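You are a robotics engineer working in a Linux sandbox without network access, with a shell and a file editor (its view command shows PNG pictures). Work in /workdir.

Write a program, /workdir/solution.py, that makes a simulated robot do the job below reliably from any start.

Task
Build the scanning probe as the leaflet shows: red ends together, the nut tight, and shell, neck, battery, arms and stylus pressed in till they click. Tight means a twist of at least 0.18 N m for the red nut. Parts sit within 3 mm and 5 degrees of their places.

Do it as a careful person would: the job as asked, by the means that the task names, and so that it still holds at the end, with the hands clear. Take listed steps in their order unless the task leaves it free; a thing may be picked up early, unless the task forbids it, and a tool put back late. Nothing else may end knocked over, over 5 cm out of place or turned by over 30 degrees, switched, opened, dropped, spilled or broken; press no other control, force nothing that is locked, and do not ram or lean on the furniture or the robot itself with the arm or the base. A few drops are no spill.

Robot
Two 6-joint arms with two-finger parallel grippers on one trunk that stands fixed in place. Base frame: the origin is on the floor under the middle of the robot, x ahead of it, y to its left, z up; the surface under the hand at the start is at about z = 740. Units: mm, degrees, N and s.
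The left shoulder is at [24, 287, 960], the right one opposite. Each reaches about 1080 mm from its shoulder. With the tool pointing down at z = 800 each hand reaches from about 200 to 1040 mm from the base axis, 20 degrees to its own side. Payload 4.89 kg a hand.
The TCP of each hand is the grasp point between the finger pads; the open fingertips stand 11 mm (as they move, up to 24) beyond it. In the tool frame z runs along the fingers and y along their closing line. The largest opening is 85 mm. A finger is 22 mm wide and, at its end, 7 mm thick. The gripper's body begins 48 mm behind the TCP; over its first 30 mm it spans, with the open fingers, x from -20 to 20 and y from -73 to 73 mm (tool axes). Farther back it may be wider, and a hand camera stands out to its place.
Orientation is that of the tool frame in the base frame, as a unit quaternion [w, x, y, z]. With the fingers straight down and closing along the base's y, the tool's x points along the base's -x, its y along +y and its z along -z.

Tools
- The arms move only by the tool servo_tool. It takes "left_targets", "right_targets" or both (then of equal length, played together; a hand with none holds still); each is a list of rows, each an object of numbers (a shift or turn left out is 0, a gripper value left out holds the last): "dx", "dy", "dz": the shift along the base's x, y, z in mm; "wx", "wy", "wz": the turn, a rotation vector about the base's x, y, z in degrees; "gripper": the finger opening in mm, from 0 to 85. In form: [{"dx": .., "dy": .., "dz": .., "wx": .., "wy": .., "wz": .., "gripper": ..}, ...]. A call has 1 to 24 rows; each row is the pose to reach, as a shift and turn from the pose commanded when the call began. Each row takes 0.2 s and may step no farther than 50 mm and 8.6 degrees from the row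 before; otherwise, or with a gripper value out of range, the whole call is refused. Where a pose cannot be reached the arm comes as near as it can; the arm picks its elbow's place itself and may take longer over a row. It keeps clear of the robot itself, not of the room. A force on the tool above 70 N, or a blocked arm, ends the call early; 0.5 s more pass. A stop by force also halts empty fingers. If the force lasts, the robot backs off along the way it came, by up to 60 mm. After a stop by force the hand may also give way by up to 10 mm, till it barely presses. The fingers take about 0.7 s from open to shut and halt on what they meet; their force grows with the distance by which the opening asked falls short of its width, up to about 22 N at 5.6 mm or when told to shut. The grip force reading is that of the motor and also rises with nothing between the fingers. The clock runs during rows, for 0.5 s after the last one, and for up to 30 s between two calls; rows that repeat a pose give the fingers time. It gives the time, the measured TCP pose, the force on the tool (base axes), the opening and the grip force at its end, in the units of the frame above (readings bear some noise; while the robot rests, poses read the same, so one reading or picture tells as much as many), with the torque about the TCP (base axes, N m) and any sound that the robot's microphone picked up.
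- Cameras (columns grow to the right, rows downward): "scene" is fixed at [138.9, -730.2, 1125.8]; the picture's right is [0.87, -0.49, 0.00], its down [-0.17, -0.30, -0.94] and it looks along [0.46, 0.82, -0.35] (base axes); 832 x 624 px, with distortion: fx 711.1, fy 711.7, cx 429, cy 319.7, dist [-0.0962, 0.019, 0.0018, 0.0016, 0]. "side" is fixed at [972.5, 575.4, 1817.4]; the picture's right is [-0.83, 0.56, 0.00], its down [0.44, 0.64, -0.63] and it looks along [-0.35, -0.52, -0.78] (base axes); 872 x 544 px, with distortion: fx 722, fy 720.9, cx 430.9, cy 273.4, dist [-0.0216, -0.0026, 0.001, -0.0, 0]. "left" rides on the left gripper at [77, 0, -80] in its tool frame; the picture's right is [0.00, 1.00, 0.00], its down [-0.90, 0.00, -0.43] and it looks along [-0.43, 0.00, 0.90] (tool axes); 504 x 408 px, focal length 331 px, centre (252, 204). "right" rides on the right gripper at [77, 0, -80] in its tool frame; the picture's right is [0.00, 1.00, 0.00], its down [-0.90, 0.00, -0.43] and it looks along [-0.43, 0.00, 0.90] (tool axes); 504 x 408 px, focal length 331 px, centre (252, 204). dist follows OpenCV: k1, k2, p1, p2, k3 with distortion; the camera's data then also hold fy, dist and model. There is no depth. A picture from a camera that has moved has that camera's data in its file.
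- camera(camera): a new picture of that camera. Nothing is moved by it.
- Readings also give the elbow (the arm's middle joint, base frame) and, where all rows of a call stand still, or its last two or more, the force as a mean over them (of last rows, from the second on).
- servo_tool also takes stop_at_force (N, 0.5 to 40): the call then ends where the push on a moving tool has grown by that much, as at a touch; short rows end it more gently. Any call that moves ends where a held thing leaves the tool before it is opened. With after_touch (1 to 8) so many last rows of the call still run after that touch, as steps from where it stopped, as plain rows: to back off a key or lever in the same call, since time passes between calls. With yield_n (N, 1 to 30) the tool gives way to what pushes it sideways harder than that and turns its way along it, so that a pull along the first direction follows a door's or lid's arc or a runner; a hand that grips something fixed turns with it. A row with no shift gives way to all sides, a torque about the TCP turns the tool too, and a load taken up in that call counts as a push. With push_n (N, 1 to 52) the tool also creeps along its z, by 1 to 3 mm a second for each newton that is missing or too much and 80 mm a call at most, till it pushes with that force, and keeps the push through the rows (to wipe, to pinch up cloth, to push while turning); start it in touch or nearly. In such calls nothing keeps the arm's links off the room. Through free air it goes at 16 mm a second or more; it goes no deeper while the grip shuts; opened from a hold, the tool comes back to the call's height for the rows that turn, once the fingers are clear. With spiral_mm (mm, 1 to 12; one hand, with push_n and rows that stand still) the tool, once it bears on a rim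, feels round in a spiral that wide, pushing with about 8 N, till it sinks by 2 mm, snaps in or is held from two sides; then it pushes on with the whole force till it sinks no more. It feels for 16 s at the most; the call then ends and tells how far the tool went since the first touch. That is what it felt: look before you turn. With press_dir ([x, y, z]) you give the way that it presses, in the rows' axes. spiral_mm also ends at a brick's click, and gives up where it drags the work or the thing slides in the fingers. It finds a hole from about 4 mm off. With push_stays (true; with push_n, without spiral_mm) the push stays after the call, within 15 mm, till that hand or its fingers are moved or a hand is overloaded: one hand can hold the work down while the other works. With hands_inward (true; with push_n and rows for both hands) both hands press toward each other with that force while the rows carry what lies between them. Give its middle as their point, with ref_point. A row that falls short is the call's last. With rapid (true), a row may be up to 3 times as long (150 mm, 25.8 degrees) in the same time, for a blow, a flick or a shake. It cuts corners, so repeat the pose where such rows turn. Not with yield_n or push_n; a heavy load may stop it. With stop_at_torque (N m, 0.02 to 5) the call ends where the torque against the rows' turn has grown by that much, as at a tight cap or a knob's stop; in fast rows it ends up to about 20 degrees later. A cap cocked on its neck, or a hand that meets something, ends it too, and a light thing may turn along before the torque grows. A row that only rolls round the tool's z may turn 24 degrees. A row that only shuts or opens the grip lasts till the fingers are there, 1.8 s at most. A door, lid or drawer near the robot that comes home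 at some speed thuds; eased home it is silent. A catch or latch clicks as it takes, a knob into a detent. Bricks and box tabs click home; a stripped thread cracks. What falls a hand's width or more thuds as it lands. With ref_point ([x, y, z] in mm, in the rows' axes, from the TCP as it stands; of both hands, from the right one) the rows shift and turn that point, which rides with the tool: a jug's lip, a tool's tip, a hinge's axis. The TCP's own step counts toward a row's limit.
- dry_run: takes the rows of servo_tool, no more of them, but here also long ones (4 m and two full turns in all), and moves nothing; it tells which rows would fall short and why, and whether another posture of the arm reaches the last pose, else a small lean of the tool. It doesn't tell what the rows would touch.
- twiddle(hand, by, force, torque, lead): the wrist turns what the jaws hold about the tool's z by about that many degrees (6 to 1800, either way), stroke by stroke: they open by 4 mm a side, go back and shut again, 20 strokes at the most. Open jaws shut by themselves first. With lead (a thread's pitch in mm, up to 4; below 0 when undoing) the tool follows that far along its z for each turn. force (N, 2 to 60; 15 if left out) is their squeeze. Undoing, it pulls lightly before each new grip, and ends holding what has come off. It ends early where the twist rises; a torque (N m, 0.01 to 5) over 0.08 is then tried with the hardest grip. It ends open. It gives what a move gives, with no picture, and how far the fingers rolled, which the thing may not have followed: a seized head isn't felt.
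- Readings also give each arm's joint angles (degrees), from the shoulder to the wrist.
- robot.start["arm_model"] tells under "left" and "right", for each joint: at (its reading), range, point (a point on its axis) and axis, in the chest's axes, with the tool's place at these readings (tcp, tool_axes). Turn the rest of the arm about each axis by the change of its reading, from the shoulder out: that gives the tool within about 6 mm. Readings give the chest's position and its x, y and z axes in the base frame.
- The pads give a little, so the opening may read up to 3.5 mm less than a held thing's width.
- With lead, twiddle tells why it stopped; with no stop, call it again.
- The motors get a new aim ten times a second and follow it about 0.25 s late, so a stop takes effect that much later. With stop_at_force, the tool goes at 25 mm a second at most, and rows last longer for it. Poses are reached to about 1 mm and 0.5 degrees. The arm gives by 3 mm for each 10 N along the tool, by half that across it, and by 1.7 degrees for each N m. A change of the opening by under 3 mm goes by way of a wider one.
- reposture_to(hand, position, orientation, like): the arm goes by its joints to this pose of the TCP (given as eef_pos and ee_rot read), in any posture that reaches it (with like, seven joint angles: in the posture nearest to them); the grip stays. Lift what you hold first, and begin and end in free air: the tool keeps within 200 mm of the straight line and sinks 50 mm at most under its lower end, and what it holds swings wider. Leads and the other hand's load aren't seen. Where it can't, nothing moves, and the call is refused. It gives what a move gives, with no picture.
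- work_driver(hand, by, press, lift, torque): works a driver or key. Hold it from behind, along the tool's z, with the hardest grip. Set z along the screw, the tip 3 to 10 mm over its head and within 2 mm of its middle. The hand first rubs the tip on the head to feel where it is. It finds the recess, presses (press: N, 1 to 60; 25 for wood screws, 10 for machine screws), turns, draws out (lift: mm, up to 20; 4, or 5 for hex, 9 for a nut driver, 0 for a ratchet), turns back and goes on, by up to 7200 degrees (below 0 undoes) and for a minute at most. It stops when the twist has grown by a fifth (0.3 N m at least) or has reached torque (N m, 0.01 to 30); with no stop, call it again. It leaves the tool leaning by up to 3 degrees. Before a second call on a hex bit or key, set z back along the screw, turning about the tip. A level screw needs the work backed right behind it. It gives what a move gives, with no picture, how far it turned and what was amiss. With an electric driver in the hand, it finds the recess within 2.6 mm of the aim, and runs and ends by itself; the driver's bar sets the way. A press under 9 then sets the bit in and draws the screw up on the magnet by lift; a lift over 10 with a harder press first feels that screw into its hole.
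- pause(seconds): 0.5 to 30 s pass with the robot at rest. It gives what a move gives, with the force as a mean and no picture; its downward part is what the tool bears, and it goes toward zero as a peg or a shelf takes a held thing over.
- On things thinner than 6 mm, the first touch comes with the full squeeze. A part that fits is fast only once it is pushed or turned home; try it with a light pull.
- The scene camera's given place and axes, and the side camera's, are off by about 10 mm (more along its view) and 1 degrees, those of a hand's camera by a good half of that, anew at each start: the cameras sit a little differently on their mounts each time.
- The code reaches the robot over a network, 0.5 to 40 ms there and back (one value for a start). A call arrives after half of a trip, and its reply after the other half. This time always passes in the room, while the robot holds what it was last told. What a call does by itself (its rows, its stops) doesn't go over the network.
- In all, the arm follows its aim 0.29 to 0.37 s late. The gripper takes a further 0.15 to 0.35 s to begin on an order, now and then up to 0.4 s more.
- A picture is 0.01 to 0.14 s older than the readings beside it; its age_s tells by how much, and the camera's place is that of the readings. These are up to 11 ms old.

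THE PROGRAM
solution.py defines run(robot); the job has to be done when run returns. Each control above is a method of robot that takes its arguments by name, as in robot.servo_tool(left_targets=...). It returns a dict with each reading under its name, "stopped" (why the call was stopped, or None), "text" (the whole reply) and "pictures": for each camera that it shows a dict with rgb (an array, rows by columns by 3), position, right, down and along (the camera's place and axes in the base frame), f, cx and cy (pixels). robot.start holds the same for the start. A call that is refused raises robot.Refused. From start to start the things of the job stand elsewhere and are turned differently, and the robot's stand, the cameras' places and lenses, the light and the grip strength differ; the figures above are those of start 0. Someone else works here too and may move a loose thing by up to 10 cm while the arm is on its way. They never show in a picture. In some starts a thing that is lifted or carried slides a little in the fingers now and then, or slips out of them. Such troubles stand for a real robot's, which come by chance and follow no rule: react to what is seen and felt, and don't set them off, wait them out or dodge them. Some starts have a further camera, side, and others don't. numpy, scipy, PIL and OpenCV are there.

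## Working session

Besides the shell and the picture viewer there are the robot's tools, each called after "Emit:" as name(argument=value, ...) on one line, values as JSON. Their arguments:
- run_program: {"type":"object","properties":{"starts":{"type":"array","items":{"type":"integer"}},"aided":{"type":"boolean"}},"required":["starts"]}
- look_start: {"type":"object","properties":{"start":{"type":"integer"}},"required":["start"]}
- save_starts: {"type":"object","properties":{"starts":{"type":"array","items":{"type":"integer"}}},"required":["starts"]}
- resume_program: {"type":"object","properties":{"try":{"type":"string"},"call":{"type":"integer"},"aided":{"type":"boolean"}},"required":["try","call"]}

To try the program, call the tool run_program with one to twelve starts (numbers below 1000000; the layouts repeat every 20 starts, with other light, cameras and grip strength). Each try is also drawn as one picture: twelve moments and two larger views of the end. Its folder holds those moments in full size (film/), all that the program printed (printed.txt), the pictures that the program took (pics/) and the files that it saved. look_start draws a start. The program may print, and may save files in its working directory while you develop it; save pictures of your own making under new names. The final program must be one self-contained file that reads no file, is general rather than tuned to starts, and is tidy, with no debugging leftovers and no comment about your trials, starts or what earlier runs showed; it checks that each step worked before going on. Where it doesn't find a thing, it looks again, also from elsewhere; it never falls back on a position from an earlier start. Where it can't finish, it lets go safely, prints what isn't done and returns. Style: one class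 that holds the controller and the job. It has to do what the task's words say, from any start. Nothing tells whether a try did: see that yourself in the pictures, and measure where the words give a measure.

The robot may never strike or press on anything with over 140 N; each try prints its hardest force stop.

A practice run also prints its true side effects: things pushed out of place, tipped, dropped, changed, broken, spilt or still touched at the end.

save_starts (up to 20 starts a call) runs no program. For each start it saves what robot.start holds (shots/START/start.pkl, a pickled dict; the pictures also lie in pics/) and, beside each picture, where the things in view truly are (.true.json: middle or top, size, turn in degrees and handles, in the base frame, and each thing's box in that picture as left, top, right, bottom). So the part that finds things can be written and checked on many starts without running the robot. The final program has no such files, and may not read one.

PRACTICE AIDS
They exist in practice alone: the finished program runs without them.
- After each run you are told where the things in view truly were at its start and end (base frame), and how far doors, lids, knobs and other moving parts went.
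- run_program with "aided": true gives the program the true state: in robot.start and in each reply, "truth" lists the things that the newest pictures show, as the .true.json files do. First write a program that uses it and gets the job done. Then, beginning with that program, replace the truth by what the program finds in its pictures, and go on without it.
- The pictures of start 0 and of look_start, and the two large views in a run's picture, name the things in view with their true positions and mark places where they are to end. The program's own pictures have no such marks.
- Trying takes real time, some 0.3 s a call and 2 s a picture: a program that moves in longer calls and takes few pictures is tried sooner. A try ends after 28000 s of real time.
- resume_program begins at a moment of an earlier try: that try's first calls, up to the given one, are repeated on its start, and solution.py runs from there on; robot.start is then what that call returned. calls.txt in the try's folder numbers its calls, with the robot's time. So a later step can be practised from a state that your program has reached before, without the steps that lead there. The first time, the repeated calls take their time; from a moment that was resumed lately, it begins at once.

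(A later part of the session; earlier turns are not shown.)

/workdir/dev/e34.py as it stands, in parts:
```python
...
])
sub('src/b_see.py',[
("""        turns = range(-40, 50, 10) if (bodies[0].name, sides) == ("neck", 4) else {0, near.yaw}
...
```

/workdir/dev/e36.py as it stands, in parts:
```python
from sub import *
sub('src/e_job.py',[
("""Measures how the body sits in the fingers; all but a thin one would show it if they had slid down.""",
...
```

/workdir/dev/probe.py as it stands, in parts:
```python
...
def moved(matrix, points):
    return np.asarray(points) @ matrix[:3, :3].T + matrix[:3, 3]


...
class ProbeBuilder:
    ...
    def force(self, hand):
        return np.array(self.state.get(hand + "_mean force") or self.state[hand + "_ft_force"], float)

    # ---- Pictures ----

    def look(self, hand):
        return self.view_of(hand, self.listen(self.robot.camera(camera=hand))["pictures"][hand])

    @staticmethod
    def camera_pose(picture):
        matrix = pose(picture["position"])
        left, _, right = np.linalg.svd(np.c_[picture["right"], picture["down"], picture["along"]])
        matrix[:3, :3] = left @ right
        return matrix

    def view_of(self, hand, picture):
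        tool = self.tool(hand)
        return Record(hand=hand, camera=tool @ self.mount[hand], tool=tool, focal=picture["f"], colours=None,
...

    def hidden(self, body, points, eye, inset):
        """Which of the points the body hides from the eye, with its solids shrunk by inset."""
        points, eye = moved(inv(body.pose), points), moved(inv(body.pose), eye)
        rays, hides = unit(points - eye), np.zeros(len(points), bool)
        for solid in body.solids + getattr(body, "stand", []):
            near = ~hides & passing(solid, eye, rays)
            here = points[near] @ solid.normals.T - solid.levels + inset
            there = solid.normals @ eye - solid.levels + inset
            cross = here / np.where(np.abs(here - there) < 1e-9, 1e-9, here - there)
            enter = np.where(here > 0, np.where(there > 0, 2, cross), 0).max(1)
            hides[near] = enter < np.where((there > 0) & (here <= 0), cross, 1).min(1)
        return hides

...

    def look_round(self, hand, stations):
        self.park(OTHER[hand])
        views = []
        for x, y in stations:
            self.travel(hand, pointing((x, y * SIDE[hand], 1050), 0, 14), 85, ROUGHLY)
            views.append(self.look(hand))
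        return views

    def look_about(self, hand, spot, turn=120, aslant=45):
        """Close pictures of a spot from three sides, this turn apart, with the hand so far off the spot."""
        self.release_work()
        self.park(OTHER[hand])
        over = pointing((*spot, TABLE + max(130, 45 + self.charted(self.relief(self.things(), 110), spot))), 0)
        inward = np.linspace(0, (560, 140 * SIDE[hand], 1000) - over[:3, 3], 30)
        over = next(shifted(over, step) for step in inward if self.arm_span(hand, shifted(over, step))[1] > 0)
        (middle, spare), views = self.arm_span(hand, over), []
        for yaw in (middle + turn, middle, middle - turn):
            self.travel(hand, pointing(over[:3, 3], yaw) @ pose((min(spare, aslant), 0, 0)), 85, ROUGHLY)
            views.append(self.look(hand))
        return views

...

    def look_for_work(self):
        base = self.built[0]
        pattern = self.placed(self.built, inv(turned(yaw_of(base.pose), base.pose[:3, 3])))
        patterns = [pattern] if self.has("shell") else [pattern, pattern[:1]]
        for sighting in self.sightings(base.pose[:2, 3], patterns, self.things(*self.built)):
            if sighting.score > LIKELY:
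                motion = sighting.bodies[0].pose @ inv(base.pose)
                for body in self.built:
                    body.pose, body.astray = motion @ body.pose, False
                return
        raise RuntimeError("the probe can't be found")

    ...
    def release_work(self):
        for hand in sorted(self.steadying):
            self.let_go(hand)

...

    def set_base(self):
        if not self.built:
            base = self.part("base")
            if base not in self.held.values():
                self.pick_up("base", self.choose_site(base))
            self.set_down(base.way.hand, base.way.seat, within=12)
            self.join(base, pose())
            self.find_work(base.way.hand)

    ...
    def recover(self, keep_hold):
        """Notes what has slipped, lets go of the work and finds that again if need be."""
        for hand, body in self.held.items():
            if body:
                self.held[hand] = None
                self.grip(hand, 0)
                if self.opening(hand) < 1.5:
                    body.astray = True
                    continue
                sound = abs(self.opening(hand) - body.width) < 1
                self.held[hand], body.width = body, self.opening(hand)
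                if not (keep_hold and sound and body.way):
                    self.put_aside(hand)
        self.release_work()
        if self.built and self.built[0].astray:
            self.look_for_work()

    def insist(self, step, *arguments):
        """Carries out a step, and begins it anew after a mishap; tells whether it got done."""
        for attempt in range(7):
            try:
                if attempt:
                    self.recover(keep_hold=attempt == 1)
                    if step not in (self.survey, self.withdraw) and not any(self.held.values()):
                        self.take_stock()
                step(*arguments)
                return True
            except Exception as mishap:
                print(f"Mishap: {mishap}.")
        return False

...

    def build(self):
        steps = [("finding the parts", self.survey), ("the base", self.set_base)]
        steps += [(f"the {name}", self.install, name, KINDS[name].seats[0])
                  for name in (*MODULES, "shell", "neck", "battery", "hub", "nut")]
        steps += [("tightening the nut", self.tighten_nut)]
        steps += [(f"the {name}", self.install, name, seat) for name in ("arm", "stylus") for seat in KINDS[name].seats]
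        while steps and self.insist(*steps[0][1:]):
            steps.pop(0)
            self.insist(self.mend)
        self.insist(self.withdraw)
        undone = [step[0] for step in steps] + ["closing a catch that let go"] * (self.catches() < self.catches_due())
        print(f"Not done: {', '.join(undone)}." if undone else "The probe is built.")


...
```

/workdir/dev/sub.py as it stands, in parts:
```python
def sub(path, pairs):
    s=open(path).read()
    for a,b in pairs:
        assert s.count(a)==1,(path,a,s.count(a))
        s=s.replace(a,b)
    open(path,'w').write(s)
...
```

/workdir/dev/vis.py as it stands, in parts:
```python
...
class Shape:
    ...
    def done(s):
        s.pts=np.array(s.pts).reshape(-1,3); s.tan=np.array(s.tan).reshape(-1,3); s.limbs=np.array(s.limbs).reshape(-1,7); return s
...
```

```bash
cd /workdir/dev; cat > e37.py <<'EOF'
from sub import *
sub('src/b_see.py',[
("""    def hidden(self, body, points, eye, inset):""","""    @staticmethod
    def hidden(body, points, eye, inset):"""),
])
sub('src/e_job.py',[
("""    def look_round(self, hand, stations):
""","""    def look_round(self, hand, stations):
        \"\"\"Pictures from high over these places on the hand's side of the table.\"\"\"
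"""),
("""    def look_for_work(self):
""","""    def look_for_work(self):
        \"\"\"Finds the probe, as far as it is built, after it has been moved.\"\"\"
"""),
("""    def set_base(self):
""","""    def set_base(self):
        \"\"\"Stands the base where both hands can work on it.\"\"\"
"""),
("""    def build(self):
""","""    def build(self):
        \"\"\"Takes the leaflet's steps in their order, clears the hands and tells what isn't done.\"\"\"
"""),
("""Notes what has slipped, lets go of the work and finds that again if need be.""",
 """Notes what has slipped, sets down what can't be kept in hand, and lets go of the work."""),
("""        self.release_work()
        if self.built and self.built[0].astray:
            self.look_for_work()

""","""        self.release_work()

"""),
("""                if attempt:
                    self.recover(keep_hold=attempt == 1)
                    if step not in (self.survey, self.withdraw) and not any(self.held.values()):
""","""                if attempt and step != self.withdraw:
                    self.recover(keep_hold=attempt == 1)
                    if self.built and self.built[0].astray:
                        self.look_for_work()
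                    if step != self.survey and not any(self.held.values()):
"""),
])
EOF
python3 e37.py; sh mk.sh; python3 t_unused.py; awk 'length>120' probe.py; cp probe.py solution_v5.py; cp -r src src_v5g; cp probe.py ../solution.py; md5sum ../solution.py
```

```text
unused run
no docstring: ['__init__']
36b2c61eb710ec31f5bdcd84e6ddb2ec  ../solution.py
```

Emit:
run_program(starts=[200,201,202,203,204,205,206,207,208,209,210,211])

```text
start 200: the program ran to its end; ended at 1055 s after 482 calls; force stops 0; side effects: none; picture: runs/032_start200/film.png
truly, at the start (base frame, mm): scanner base middle [513.0, -147.0, 755.0], turned -105.0 degrees; laser module middle [684.0, 84.0, 755.0], turned 137.0 degrees; camera module middle [753.0, -20.0, 755.0], turned -173.0 degrees; circuit board middle [540.0, 202.0, 759.0], turned -90.0 degrees; target hub middle [435.0, -341.0, 751.0], turned 171.0 degrees; scanner shell middle [400.0, 189.0, 765.0], turned -120.0 degrees; scanner neck middle [547.0, 110.0, 790.0], turned 60.0 degrees; grey battery middle [585.0, 15.0, 753.0], turned 10.0 degrees; red nut middle [633.0, -66.0, 748.0], turned -150.0 degrees; probe stylus middle [534.0, -336.0, 764.0], turned -90.0 degrees; target arm middle [652.0, -155.0, 763.0], turned -90.0 degrees; target arm middle [652.0, -205.0, 763.0], turned -90.0 degrees; target arm middle [652.0, -256.0, 763.0], turned -90.0 degrees; target arm middle [652.0, -306.0, 763.0], turned -90.0 degrees; module carton middle [850.0, -470.0, 770.0], turned -95.0 degrees; scanner leaflet middle [916.0, -57.0, 873.0], turned -95.0 degrees
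truly, at the end (base frame, mm): scanner base middle [408.0, 21.0, 755.0], turned -89.0 degrees; laser module middle [407.0, 64.0, 776.0], turned 175.0 degrees; camera module middle [410.0, -21.0, 776.0], turned -89.0 degrees; circuit board middle [408.0, 21.0, 777.0], turned -89.0 degrees; target hub middle [408.0, 53.0, 874.0], turned -90.0 degrees; scanner shell middle [408.0, 13.0, 782.0], turned -89.0 degrees; scanner neck middle [408.0, 53.0, 849.0], turned 91.0 degrees; grey battery middle [409.0, -14.0, 812.0], turned 91.0 degrees; red nut middle [408.0, 53.0, 893.0], turned -101.0 degrees; probe stylus middle [410.0, -95.0, 780.0], turned 1.0 degrees; target arm middle [465.0, 54.0, 874.0], turned 90.0 degrees; target arm middle [407.0, 111.0, 874.0], turned -180.0 degrees; target arm middle [350.0, 53.0, 874.0], turned -90.0 degrees; target arm middle [408.0, -4.0, 874.0], turned 0.0 degrees
Mishap: the base has slipped.
The probe is built.

start 201: the program ran to its end; ended at 1096 s after 455 calls; force stops 0; side effects: none; picture: runs/032_start201/film.png
truly, at the start (base frame, mm): scanner base middle [597.0, 24.0, 755.0], turned 88.0 degrees; laser module middle [672.0, 101.0, 755.0], turned 78.0 degrees; camera module middle [502.0, -78.0, 755.0], turned -62.0 degrees; circuit board middle [540.0, 252.0, 759.0], turned -90.0 degrees; target hub middle [523.0, 38.0, 751.0], turned 103.0 degrees; scanner shell middle [665.0, 217.0, 765.0], turned -138.0 degrees; scanner neck middle [671.0, -32.0, 790.0], turned 169.0 degrees; grey battery middle [499.0, 187.0, 753.0], turned -123.0 degrees; red nut middle [729.0, -82.0, 748.0], turned 90.0 degrees; probe stylus middle [534.0, -286.0, 764.0], turned -90.0 degrees; target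 arm middle [652.0, -105.0, 763.0], turned -90.0 degrees; target arm middle [652.0, -155.0, 763.0], turned -90.0 degrees; target arm middle [652.0, -206.0, 763.0], turned -90.0 degrees; target arm middle [652.0, -256.0, 763.0], turned -90.0 degrees; battery carton middle [830.0, 430.0, 770.0], turned -84.0 degrees; module carton middle [850.0, -420.0, 770.0], turned -95.0 degrees
truly, at the end (base frame, mm): scanner base middle [412.0, 59.0, 755.0], turned -88.0 degrees; laser module middle [410.0, 102.0, 776.0], turned 74.0 degrees; camera module middle [413.0, 17.0, 776.0], turned 2.0 degrees; circuit board middle [411.0, 59.0, 777.0], turned -88.0 degrees; target hub middle [411.0, 91.0, 874.0], turned -89.0 degrees; scanner shell middle [412.0, 51.0, 782.0], turned -88.0 degrees; scanner neck middle [411.0, 91.0, 849.0], turned -179.0 degrees; grey battery middle [413.0, 24.0, 812.0], turned 92.0 degrees; red nut middle [411.0, 91.0, 893.0], turned 36.0 degrees; probe stylus middle [415.0, -57.0, 780.0], turned 2.0 degrees; target arm middle [468.0, 92.0, 874.0], turned 91.0 degrees; target arm middle [410.0, 149.0, 874.0], turned -179.0 degrees; target arm middle [353.0, 91.0, 874.0], turned -89.0 degrees; target arm middle [411.0, 34.0, 874.0], turned 1.0 degrees
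The probe is built.

start 202: the program ran to its end; ended at 1031 s after 480 calls; force stops 0; side effects: none; picture: runs/032_start202/film.png
truly, at the start (base frame, mm): scanner base middle [483.0, -89.0, 755.0], turned -6.0 degrees; laser module middle [506.0, 192.0, 755.0], turned -162.0 degrees; camera module middle [606.0, 256.0, 755.0], turned -177.0 degrees; circuit board middle [540.0, 302.0, 759.0], turned -90.0 degrees; target hub middle [454.0, -168.0, 751.0], turned -11.0 degrees; scanner shell middle [535.0, 56.0, 765.0], turned -58.0 degrees; scanner neck middle [337.0, 89.0, 790.0], turned -36.0 degrees; grey battery middle [646.0, 367.0, 753.0], turned -87.0 degrees; red nut middle [678.0, 75.0, 748.0], turned -167.0 degrees; probe stylus middle [534.0, -236.0, 764.0], turned -90.0 degrees; target arm middle [652.0, -54.0, 763.0], turned -90.0 degrees; target arm middle [652.0, -104.0, 763.0], turned -90.0 degrees; target arm middle [652.0, -156.0, 763.0], turned -90.0 degrees; target arm middle [652.0, -206.0, 763.0], turned -90.0 degrees; module carton middle [850.0, -370.0, 770.0], turned -95.0 degrees
truly, at the end (base frame, mm): scanner base middle [410.0, 212.0, 755.0], turned -89.0 degrees; laser module middle [409.0, 255.0, 776.0], turned -153.0 degrees; camera module middle [411.0, 170.0, 776.0], turned 91.0 degrees; circuit board middle [410.0, 212.0, 777.0], turned -89.0 degrees; target hub middle [410.0, 244.0, 874.0], turned -89.0 degrees; scanner shell middle [410.0, 204.0, 782.0], turned -89.0 degrees; scanner neck middle [410.0, 244.0, 849.0], turned 1.0 degrees; grey battery middle [410.0, 177.0, 812.0], turned -89.0 degrees; red nut middle [410.0, 244.0, 893.0], turned 176.0 degrees; probe stylus middle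 [411.0, 96.0, 780.0], turned 1.0 degrees; target arm middle [467.0, 244.0, 874.0], turned 91.0 degrees; target arm middle [409.0, 301.0, 874.0], turned -179.0 degrees; target arm middle [353.0, 243.0, 874.0], turned -89.0 degrees; target arm middle [411.0, 186.0, 874.0], turned 1.0 degrees
Mishap: the shell has slipped.
The probe is built.

start 203: the program ran to its end; ended at 930 s after 426 calls; force stops 0; side effects: none; picture: runs/032_start203/film.png
truly, at the start (base frame, mm): scanner base middle [589.0, -49.0, 755.0], turned -103.0 degrees; laser module middle [858.0, 94.0, 755.0], turned -162.0 degrees; camera module middle [764.0, 208.0, 755.0], turned 162.0 degrees; circuit board middle [690.0, 352.0, 759.0], turned -90.0 degrees; target hub middle [686.0, 137.0, 751.0], turned -49.0 degrees; scanner shell middle [827.0, 376.0, 765.0], turned 98.0 degrees; scanner neck middle [902.0, 206.0, 790.0], turned 75.0 degrees; grey battery middle [537.0, 192.0, 753.0], turned -156.0 degrees; red nut middle [774.0, 87.0, 748.0], turned -30.0 degrees; probe stylus middle [684.0, -186.0, 764.0], turned -90.0 degrees; target arm middle [802.0, -5.0, 763.0], turned -90.0 degrees; target arm middle [802.0, -55.0, 763.0], turned -90.0 degrees; target arm middle [802.0, -106.0, 763.0], turned -90.0 degrees; target arm middle [802.0, -156.0, 763.0], turned -90.0 degrees
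truly, at the end (base frame, mm): scanner base middle [491.0, 69.0, 755.0], turned -89.0 degrees; laser module middle [490.0, 112.0, 776.0], turned -163.0 degrees; camera module middle [492.0, 27.0, 776.0], turned 91.0 degrees; circuit board middle [490.0, 69.0, 777.0], turned -89.0 degrees; target hub middle [491.0, 101.0, 874.0], turned 0.0 degrees; scanner shell middle [491.0, 61.0, 782.0], turned -89.0 degrees; scanner neck middle [490.0, 101.0, 849.0], turned 90.0 degrees; grey battery middle [491.0, 34.0, 812.0], turned -89.0 degrees; red nut middle [490.0, 101.0, 893.0], turned -60.0 degrees; probe stylus middle [493.0, -47.0, 780.0], turned 1.0 degrees; target arm middle [548.0, 102.0, 874.0], turned 90.0 degrees; target arm middle [490.0, 159.0, 874.0], turned -180.0 degrees; target arm middle [433.0, 101.0, 874.0], turned -90.0 degrees; target arm middle [491.0, 44.0, 874.0], turned 0.0 degrees
The probe is built.

start 204: the program ran to its end; ended at 919 s after 415 calls; force stops 0; side effects: none; picture: runs/032_start204/film.png
truly, at the start (base frame, mm): scanner base middle [599.0, -40.0, 755.0], turned 74.0 degrees; laser module middle [681.0, -18.0, 755.0], turned 52.0 degrees; camera module middle [453.0, -116.0, 755.0], turned -98.0 degrees; circuit board middle [540.0, 152.0, 759.0], turned -90.0 degrees; target hub middle [540.0, -282.0, 751.0], turned -53.0 degrees; scanner shell middle [663.0, 190.0, 765.0], turned 151.0 degrees; scanner neck middle [730.0, 34.0, 790.0], turned -154.0 degrees; grey battery middle [425.0, 112.0, 753.0], turned -95.0 degrees; red nut middle [414.0, -28.0, 748.0], turned -35.0 degrees; probe stylus middle [534.0, -386.0, 764.0], turned -90.0 degrees; target arm middle [652.0, -205.0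, 763.0], turned -90.0 degrees; target arm middle [652.0, -255.0, 763.0], turned -90.0 degrees; target arm middle [652.0, -306.0, 763.0], turned -90.0 degrees; target arm middle [652.0, -356.0, 763.0], turned -90.0 degrees; battery carton middle [830.0, 330.0, 770.0], turned -84.0 degrees; module carton middle [850.0, -520.0, 770.0], turned -95.0 degrees
truly, at the end (base frame, mm): scanner base middle [573.0, -9.0, 755.0], turned -89.0 degrees; laser module middle [572.0, 34.0, 776.0], turned 75.0 degrees; camera module middle [574.0, -51.0, 776.0], turned 1.0 degrees; circuit board middle [572.0, -9.0, 777.0], turned -89.0 degrees; target hub middle [572.0, 23.0, 874.0], turned -89.0 degrees; scanner shell middle [573.0, -17.0, 782.0], turned -89.0 degrees; scanner neck middle [572.0, 23.0, 849.0], turned -89.0 degrees; grey battery middle [573.0, -44.0, 812.0], turned -89.0 degrees; red nut middle [572.0, 23.0, 893.0], turned -59.0 degrees; probe stylus middle [574.0, -125.0, 780.0], turned 1.0 degrees; target arm middle [630.0, 24.0, 874.0], turned 91.0 degrees; target arm middle [571.0, 80.0, 874.0], turned -179.0 degrees; target arm middle [515.0, 22.0, 874.0], turned -89.0 degrees; target arm middle [573.0, -34.0, 874.0], turned 1.0 degrees
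The probe is built.

start 205: the program ran to its end; ended at 935 s after 428 calls; force stops 0; side effects: none; picture: runs/032_start205/film.png
truly, at the start (base frame, mm): scanner base middle [458.0, 180.0, 755.0], turned -61.0 degrees; laser module middle [559.0, 59.0, 755.0], turned -174.0 degrees; camera module middle [354.0, 213.0, 755.0], turned -80.0 degrees; circuit board middle [540.0, 302.0, 759.0], turned -90.0 degrees; target hub middle [558.0, -70.0, 751.0], turned 102.0 degrees; scanner shell middle [716.0, 296.0, 765.0], turned 15.0 degrees; scanner neck middle [652.0, -316.0, 790.0], turned -132.0 degrees; grey battery middle [643.0, 119.0, 753.0], turned -107.0 degrees; red nut middle [739.0, 134.0, 748.0], turned 129.0 degrees; probe stylus middle [534.0, -236.0, 764.0], turned -90.0 degrees; target arm middle [652.0, -55.0, 763.0], turned -90.0 degrees; target arm middle [652.0, -105.0, 763.0], turned -90.0 degrees; target arm middle [652.0, -156.0, 763.0], turned -90.0 degrees; target arm middle [652.0, -206.0, 763.0], turned -90.0 degrees; module carton middle [850.0, -370.0, 770.0], turned -95.0 degrees; scanner leaflet middle [878.0, -56.0, 873.0], turned -91.0 degrees
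truly, at the end (base frame, mm): scanner base middle [459.0, 141.0, 755.0], turned -89.0 degrees; laser module middle [458.0, 184.0, 776.0], turned -133.0 degrees; camera module middle [460.0, 99.0, 776.0], turned 1.0 degrees; circuit board middle [459.0, 141.0, 777.0], turned -89.0 degrees; target hub middle [459.0, 173.0, 874.0], turned 91.0 degrees; scanner shell middle [459.0, 133.0, 782.0], turned -89.0 degrees; scanner neck middle [459.0, 173.0, 849.0], turned 1.0 degrees; grey battery middle [460.0, 106.0, 812.0], turned -89.0 degrees; red nut middle [459.0, 173.0, 893.0], turned 112.0 degrees; probe stylus middle [461.0, 25.0, 780.0], turned 1.0 degrees; target arm middle [516.0, 174.0, 874.0], turned 91.0 degrees; target arm middle [458.0, 230.0, 874.0], turned -179.0 degrees; target arm middle [401.0, 172.0, 874.0], turned -89.0 degrees; target arm middle [460.0, 116.0, 874.0], turned 1.0 degrees
The probe is built.

start 206: the program ran to its end; ended at 1005 s after 434 calls; force stops 0; side effects: none; picture: runs/032_start206/film.png
truly, at the start (base frame, mm): scanner base middle [803.0, 263.0, 755.0], turned -3.0 degrees; laser module middle [708.0, 91.0, 755.0], turned 152.0 degrees; camera module middle [810.0, 345.0, 755.0], turned -15.0 degrees; circuit board middle [690.0, 302.0, 759.0], turned -90.0 degrees; target hub middle [676.0, -324.0, 751.0], turned -8.0 degrees; scanner shell middle [546.0, 118.0, 765.0], turned 57.0 degrees; scanner neck middle [653.0, -48.0, 790.0], turned -96.0 degrees; grey battery middle [743.0, 173.0, 753.0], turned -66.0 degrees; red nut middle [564.0, -6.0, 748.0], turned -106.0 degrees; probe stylus middle [684.0, -236.0, 764.0], turned -90.0 degrees; target arm middle [802.0, -55.0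, 763.0], turned -90.0 degrees; target arm middle [802.0, -105.0, 763.0], turned -90.0 degrees; target arm middle [802.0, -156.0, 763.0], turned -90.0 degrees; target arm middle [802.0, -206.0, 763.0], turned -90.0 degrees
truly, at the end (base frame, mm): scanner base middle [512.0, 251.0, 755.0], turned -89.0 degrees; laser module middle [511.0, 294.0, 776.0], turned -126.0 degrees; camera module middle [514.0, 210.0, 776.0], turned 91.0 degrees; target hub middle [512.0, 284.0, 874.0], turned 91.0 degrees; scanner shell middle [512.0, 243.0, 782.0], turned -89.0 degrees; scanner neck middle [512.0, 283.0, 849.0], turned 1.0 degrees; grey battery middle [513.0, 216.0, 812.0], turned 91.0 degrees; red nut middle [512.0, 283.0, 893.0], turned -38.0 degrees; probe stylus middle [514.0, 136.0, 780.0], turned 1.0 degrees; target arm middle [569.0, 284.0, 874.0], turned 91.0 degrees; target arm middle [511.0, 341.0, 874.0], turned -179.0 degrees; target arm middle [454.0, 283.0, 874.0], turned -89.0 degrees; target arm middle [512.0, 226.0, 874.0], turned 1.0 degrees
The probe is built.

start 207: the program ran to its end; ended at 977 s after 428 calls; force stops 0; side effects: none; picture: runs/032_start207/film.png
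truly, at the start (base frame, mm): scanner base middle [472.0, -132.0, 755.0], turned 50.0 degrees; laser module middle [610.0, -139.0, 755.0], turned 93.0 degrees; camera module middle [469.0, 192.0, 755.0], turned 68.0 degrees; circuit board middle [540.0, 152.0, 759.0], turned -90.0 degrees; target hub middle [444.0, -342.0, 751.0], turned 75.0 degrees; scanner shell middle [600.0, 24.0, 765.0], turned 84.0 degrees; scanner neck middle [690.0, 61.0, 790.0], turned 54.0 degrees; grey battery middle [728.0, -17.0, 753.0], turned -170.0 degrees; red nut middle [741.0, -127.0, 748.0], turned -20.0 degrees; probe stylus middle [534.0, -386.0, 764.0], turned -90.0 degrees; target arm middle [652.0, -204.0, 763.0], turned -90.0 degrees; target arm middle [652.0, -254.0, 763.0], turned -90.0 degrees; target arm middle [652.0, -306.0, 763.0], turned -90.0 degrees; target arm middle [652.0, -356.0, 763.0], turned -90.0 degrees; scanner leaflet middle [895.0, -37.0, 873.0], turned -88.0 degrees; battery carton middle [830.0, 330.0, 770.0], turned -84.0 degrees
truly, at the end (base frame, mm): scanner base middle [429.0, 0.0, 755.0], turned -89.0 degrees; laser module middle [428.0, 43.0, 776.0], turned 61.0 degrees; camera module middle [430.0, -42.0, 776.0], turned 1.0 degrees; circuit board middle [429.0, 0.0, 777.0], turned -89.0 degrees; target hub middle [429.0, 31.0, 874.0], turned 91.0 degrees; scanner shell middle [429.0, -8.0, 782.0], turned -90.0 degrees; scanner neck middle [429.0, 32.0, 849.0], turned 90.0 degrees; grey battery middle [429.0, -35.0, 812.0], turned -90.0 degrees; red nut middle [429.0, 32.0, 893.0], turned -75.0 degrees; probe stylus middle [430.0, -116.0, 780.0], turned 0.0 degrees; target arm middle [486.0, 32.0, 874.0], turned 91.0 degrees; target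 arm middle [428.0, 89.0, 874.0], turned -179.0 degrees; target arm middle [371.0, 31.0, 874.0], turned -89.0 degrees; target arm middle [430.0, -26.0, 874.0], turned 1.0 degrees
The probe is built.

start 208: the program ran to its end; ended at 958 s after 439 calls; force stops 0; side effects: none; picture: runs/032_start208/film.png
truly, at the start (base frame, mm): scanner base middle [479.0, -128.0, 755.0], turned -28.0 degrees; laser module middle [689.0, 229.0, 755.0], turned 145.0 degrees; camera module middle [410.0, 207.0, 755.0], turned -11.0 degrees; circuit board middle [540.0, 252.0, 759.0], turned -90.0 degrees; target hub middle [545.0, -392.0, 751.0], turned 136.0 degrees; scanner shell middle [467.0, 360.0, 765.0], turned -150.0 degrees; scanner neck middle [550.0, -18.0, 790.0], turned -166.0 degrees; grey battery middle [553.0, 68.0, 753.0], turned 156.0 degrees; red nut middle [418.0, 124.0, 748.0], turned 156.0 degrees; probe stylus middle [534.0, -286.0, 764.0], turned -90.0 degrees; target arm middle [652.0, -105.0, 763.0], turned -90.0 degrees; target arm middle [652.0, -155.0, 763.0], turned -90.0 degrees; target arm middle [652.0, -206.0, 763.0], turned -90.0 degrees; target arm middle [652.0, -256.0, 763.0], turned -90.0 degrees; module carton middle [850.0, -420.0, 770.0], turned -95.0 degrees; scanner leaflet middle [917.0, 23.0, 873.0], turned -94.0 degrees
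truly, at the end (base frame, mm): scanner base middle [680.0, 81.0, 755.0], turned -90.0 degrees; laser module middle [679.0, 124.0, 776.0], turned 155.0 degrees; camera module middle [681.0, 39.0, 776.0], turned -90.0 degrees; circuit board middle [680.0, 80.0, 777.0], turned -89.0 degrees; target hub middle [680.0, 113.0, 874.0], turned -179.0 degrees; scanner shell middle [680.0, 73.0, 782.0], turned -89.0 degrees; scanner neck middle [680.0, 113.0, 849.0], turned 180.0 degrees; grey battery middle [680.0, 46.0, 812.0], turned -90.0 degrees; red nut middle [680.0, 113.0, 893.0], turned 137.0 degrees; probe stylus middle [681.0, -35.0, 780.0], turned 1.0 degrees; target arm middle [737.0, 114.0, 874.0], turned 91.0 degrees; target arm middle [678.0, 170.0, 874.0], turned -179.0 degrees; target arm middle [622.0, 111.0, 874.0], turned -89.0 degrees; target arm middle [681.0, 55.0, 874.0], turned 1.0 degrees
The probe is built.

start 209: the program ran to its end; ended at 1082 s after 493 calls; force stops 0; side effects: none; picture: runs/032_start209/film.png
truly, at the start (base frame, mm): scanner base middle [481.0, -55.0, 755.0], turned -5.0 degrees; laser module middle [664.0, 131.0, 755.0], turned -142.0 degrees; camera module middle [553.0, 196.0, 755.0], turned 121.0 degrees; circuit board middle [490.0, 202.0, 759.0], turned -90.0 degrees; target hub middle [432.0, -202.0, 751.0], turned -3.0 degrees; scanner shell middle [347.0, 71.0, 765.0], turned 96.0 degrees; scanner neck middle [690.0, 8.0, 790.0], turned -172.0 degrees; grey battery middle [558.0, 40.0, 753.0], turned 36.0 degrees; red nut middle [693.0, -358.0, 748.0], turned -31.0 degrees; probe stylus middle [484.0, -336.0, 764.0], turned -90.0 degrees; target arm middle [602.0, -154.0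, 763.0], turned -90.0 degrees; target arm middle [602.0, -204.0, 763.0], turned -90.0 degrees; target arm middle [602.0, -256.0, 763.0], turned -90.0 degrees; target arm middle [602.0, -306.0, 763.0], turned -90.0 degrees; module carton middle [800.0, -470.0, 770.0], turned -95.0 degrees; battery carton middle [780.0, 380.0, 770.0], turned -84.0 degrees
truly, at the end (base frame, mm): scanner base middle [460.0, 59.0, 755.0], turned -89.0 degrees; laser module middle [459.0, 102.0, 776.0], turned -163.0 degrees; camera module middle [461.0, 17.0, 776.0], turned 1.0 degrees; circuit board middle [460.0, 59.0, 777.0], turned -89.0 degrees; target hub middle [460.0, 91.0, 874.0], turned 90.0 degrees; scanner shell middle [460.0, 51.0, 782.0], turned -90.0 degrees; scanner neck middle [460.0, 91.0, 849.0], turned -180.0 degrees; grey battery middle [460.0, 24.0, 812.0], turned 90.0 degrees; red nut middle [460.0, 91.0, 893.0], turned -26.0 degrees; probe stylus middle [460.0, -57.0, 780.0], turned 0.0 degrees; target arm middle [517.0, 91.0, 874.0], turned 90.0 degrees; target arm middle [460.0, 149.0, 874.0], turned 180.0 degrees; target arm middle [402.0, 91.0, 874.0], turned -90.0 degrees; target arm middle [460.0, 34.0, 874.0], turned 0.0 degrees; battery carton middle [780.0, 380.0, 770.0], turned -84.0 degrees
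Mishap: the base has slipped.
Mishap: the hub has slipped.
The probe is built.

start 210: the program ran to its end; ended at 922 s after 413 calls; force stops 0; side effects: none; picture: runs/032_start210/film.png
truly, at the start (base frame, mm): scanner base middle [652.0, 155.0, 755.0], turned 21.0 degrees; laser module middle [528.0, 172.0, 755.0], turned -77.0 degrees; camera module middle [537.0, -150.0, 755.0], turned -146.0 degrees; circuit board middle [540.0, 252.0, 759.0], turned -90.0 degrees; target hub middle [604.0, -16.0, 751.0], turned -36.0 degrees; scanner shell middle [714.0, 5.0, 765.0], turned 93.0 degrees; scanner neck middle [437.0, -77.0, 790.0], turned 43.0 degrees; grey battery middle [489.0, 55.0, 753.0], turned 121.0 degrees; red nut middle [469.0, -359.0, 748.0], turned 166.0 degrees; probe stylus middle [534.0, -286.0, 764.0], turned -90.0 degrees; target arm middle [652.0, -105.0, 763.0], turned -90.0 degrees; target arm middle [652.0, -155.0, 763.0], turned -90.0 degrees; target arm middle [652.0, -206.0, 763.0], turned -90.0 degrees; target arm middle [652.0, -256.0, 763.0], turned -90.0 degrees; battery carton middle [830.0, 430.0, 770.0], turned -84.0 degrees; scanner leaflet middle [909.0, 25.0, 873.0], turned -86.0 degrees
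truly, at the end (base frame, mm): scanner base middle [418.0, 202.0, 755.0], turned -89.0 degrees; laser module middle [416.0, 245.0, 776.0], turned -56.0 degrees; camera module middle [419.0, 160.0, 776.0], turned -89.0 degrees; circuit board middle [417.0, 202.0, 777.0], turned -89.0 degrees; target hub middle [417.0, 234.0, 874.0], turned 0.0 degrees; scanner shell middle [418.0, 194.0, 782.0], turned -89.0 degrees; scanner neck middle [417.0, 234.0, 849.0], turned 90.0 degrees; grey battery middle [418.0, 167.0, 812.0], turned -89.0 degrees; red nut middle [417.0, 234.0, 893.0], turned -139.0 degrees; probe stylus middle [419.0, 86.0, 780.0], turned 1.0 degrees; target arm middle [474.0, 235.0, 874.0], turned 90.0 degrees; target arm middle [417.0, 292.0, 874.0], turned -180.0 degrees; target arm middle [360.0, 234.0, 874.0], turned -90.0 degrees; target arm middle [417.0, 177.0, 874.0], turned 0.0 degrees
The probe is built.

start 211: the program ran to its end; ended at 921 s after 413 calls; force stops 0; side effects: none; picture: runs/032_start211/film.png
truly, at the start (base frame, mm): scanner base middle [444.0, 26.0, 755.0], turned 45.0 degrees; laser module middle [692.0, 81.0, 755.0], turned 73.0 degrees; camera module middle [551.0, 101.0, 755.0], turned -76.0 degrees; circuit board middle [540.0, 252.0, 759.0], turned -90.0 degrees; target hub middle [555.0, 16.0, 751.0], turned 0.0 degrees; scanner shell middle [666.0, 310.0, 765.0], turned 30.0 degrees; scanner neck middle [385.0, -177.0, 790.0], turned -120.0 degrees; grey battery middle [635.0, 74.0, 753.0], turned -72.0 degrees; red nut middle [736.0, -5.0, 748.0], turned 11.0 degrees; probe stylus middle [534.0, -286.0, 764.0], turned -90.0 degrees; target arm middle [652.0, -105.0, 763.0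], turned -90.0 degrees; target arm middle [652.0, -155.0, 763.0], turned -90.0 degrees; target arm middle [652.0, -206.0, 763.0], turned -90.0 degrees; target arm middle [652.0, -256.0, 763.0], turned -90.0 degrees
truly, at the end (base frame, mm): scanner base middle [420.0, 89.0, 755.0], turned -89.0 degrees; laser module middle [419.0, 132.0, 776.0], turned 20.0 degrees; camera module middle [421.0, 47.0, 776.0], turned -179.0 degrees; circuit board middle [420.0, 89.0, 777.0], turned -89.0 degrees; target hub middle [420.0, 121.0, 874.0], turned 90.0 degrees; scanner shell middle [420.0, 81.0, 782.0], turned -90.0 degrees; scanner neck middle [420.0, 121.0, 849.0], turned -180.0 degrees; grey battery middle [421.0, 54.0, 812.0], turned -90.0 degrees; red nut middle [420.0, 121.0, 893.0], turned -11.0 degrees; probe stylus middle [421.0, -27.0, 780.0], turned 0.0 degrees; target arm middle [478.0, 122.0, 874.0], turned 90.0 degrees; target arm middle [420.0, 179.0, 874.0], turned -180.0 degrees; target arm middle [363.0, 121.0, 874.0], turned -90.0 degrees; target arm middle [421.0, 64.0, 874.0], turned 0.0 degrees
The probe is built.
```

```bash
cd /workdir; ls runs/032_start206 runs/032_start206/film; ls runs/032_start206/pics | tr '\n' ' ' | cut -c1-1800; cat runs/032_start206/printed.txt; grep -n camera runs/032_start206/calls.txt | cut -c1-80 | sed -n 14,34p
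```

```text
runs/032_start206:
calls.txt
film
film.png
pics
printed.txt
solution.py

runs/032_start206/film:
00_0s.png
01_24s.png
02_82s.png
03_150s.png
04_187s.png
05_236s.png
06_293s.png
07_362s.png
08_448s.png
09_688s.png
10_848s.png
11_1005s.png
000_left.json 000_left.png 000_right.json 000_right.png 000_scene.json 000_scene.png 000_side.json 000_side.png 004_left.json 004_left.png 006_left.json 006_left.png 009_left.json 009_left.png 011_left.json 011_left.png 015_right.json 015_right.png 017_right.json 017_right.png 020_right.json 020_right.png 022_right.json 022_right.png 025_right.json 025_right.png 027_right.json 027_right.png 030_right.json 030_right.png 034_left.json 034_left.png 036_left.json 036_left.png 039_left.json 039_left.png 043_left.json 043_left.png 059_left.json 059_left.png 063_left.json 063_left.png 075_left.json 075_left.png 084_left.json 084_left.png 086_left.json 086_left.png 098_left.json 098_left.png 105_left.json 105_left.png 109_left.json 109_left.png 122_left.json 122_left.png 129_left.json 129_left.png 131_left.json 131_left.png 143_left.json 143_left.png 153_left.json 153_left.png 156_left.json 156_left.png 169_left.json 169_left.png 179_left.json 179_left.png 183_left.json 183_left.png 196_left.json 196_left.png 202_left.json 202_left.png 206_right.json 206_right.png 219_right.json 219_right.png 232_right.json 232_right.png 236_left.json 236_left.png 249_left.json 249_left.png 256_left.json 256_left.png 260_left.json 260_left.png 267_left.json 267_left.png 272_right.json 272_right.png 288_left.json 288_left.png 292_left.json 292_left.png 299_left.json 299_left.png 303_left.json 303_left.png 308_right.json 308_right.png 318_right.json 318_right.png 332_right.json 332_right.png 338_left.json 338_left.png 346_left.json 346_left.png 349_left.json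 349_left.png 354_right.json 354_right.png 364_right.json 364_right.png 374_right.json 374_right.png 380_left.json 380_left.png 387_left.json 387_left.png 390_left.json 390_left.png 396_right.json 396_right.png 406_right.json 406_right.png 413
The probe is built.
31:31 82.4 s camera
34:34 117.9 s camera
47:47 144.9 s camera
50:50 151.3 s camera
60:60 167.5 s camera
68:68 178.5 s camera
70:70 181.0 s camera
80:80 197.4 s camera
87:87 207.3 s camera
90:90 212.2 s camera
102:102 231.8 s camera
108:108 240.4 s camera
110:110 246.2 s camera
120:120 266.6 s camera
129:129 281.9 s camera
132:132 287.0 s camera
144:144 307.3 s camera
153:153 319.8 s camera
156:156 326.2 s camera
168:168 347.6 s camera
174:174 356.1 s camera
```

View /workdir/runs/032_start206/film.png

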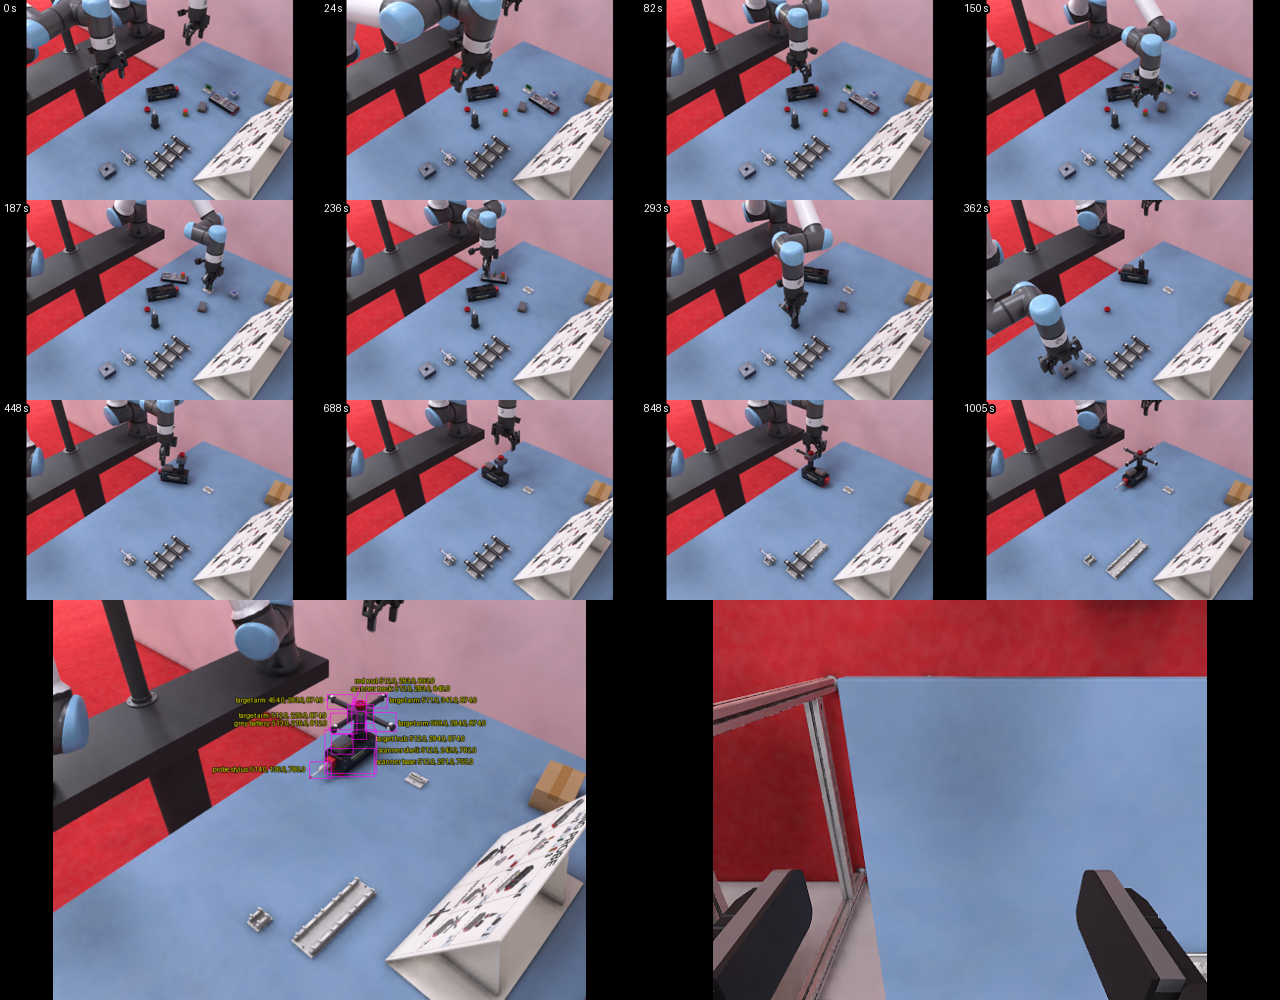

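```bash
cd /workdir/runs/032_start206/pics; python3 -c "
import cv2,numpy as np
f=['105','129','143','153']
ims=[cv2.imread(x+'_left.png') for x in f]
for im,x in zip(ims,f): cv2.putText(im,x,(5,20),0,0.6,(255,255,255),2)
cv2.imwrite('/tmp/m.png',np.vstack([np.hstack(ims[:2]),np.hstack(ims[2:])]))"; sed -n 36,60p ../calls.txt | cut -c1-100 | head -5
```

```text
36 121.1 s servo_tool
37 123.7 s servo_tool
38 125.9 s servo_tool
39 127.6 s servo_tool
40 129.3 s servo_tool
```

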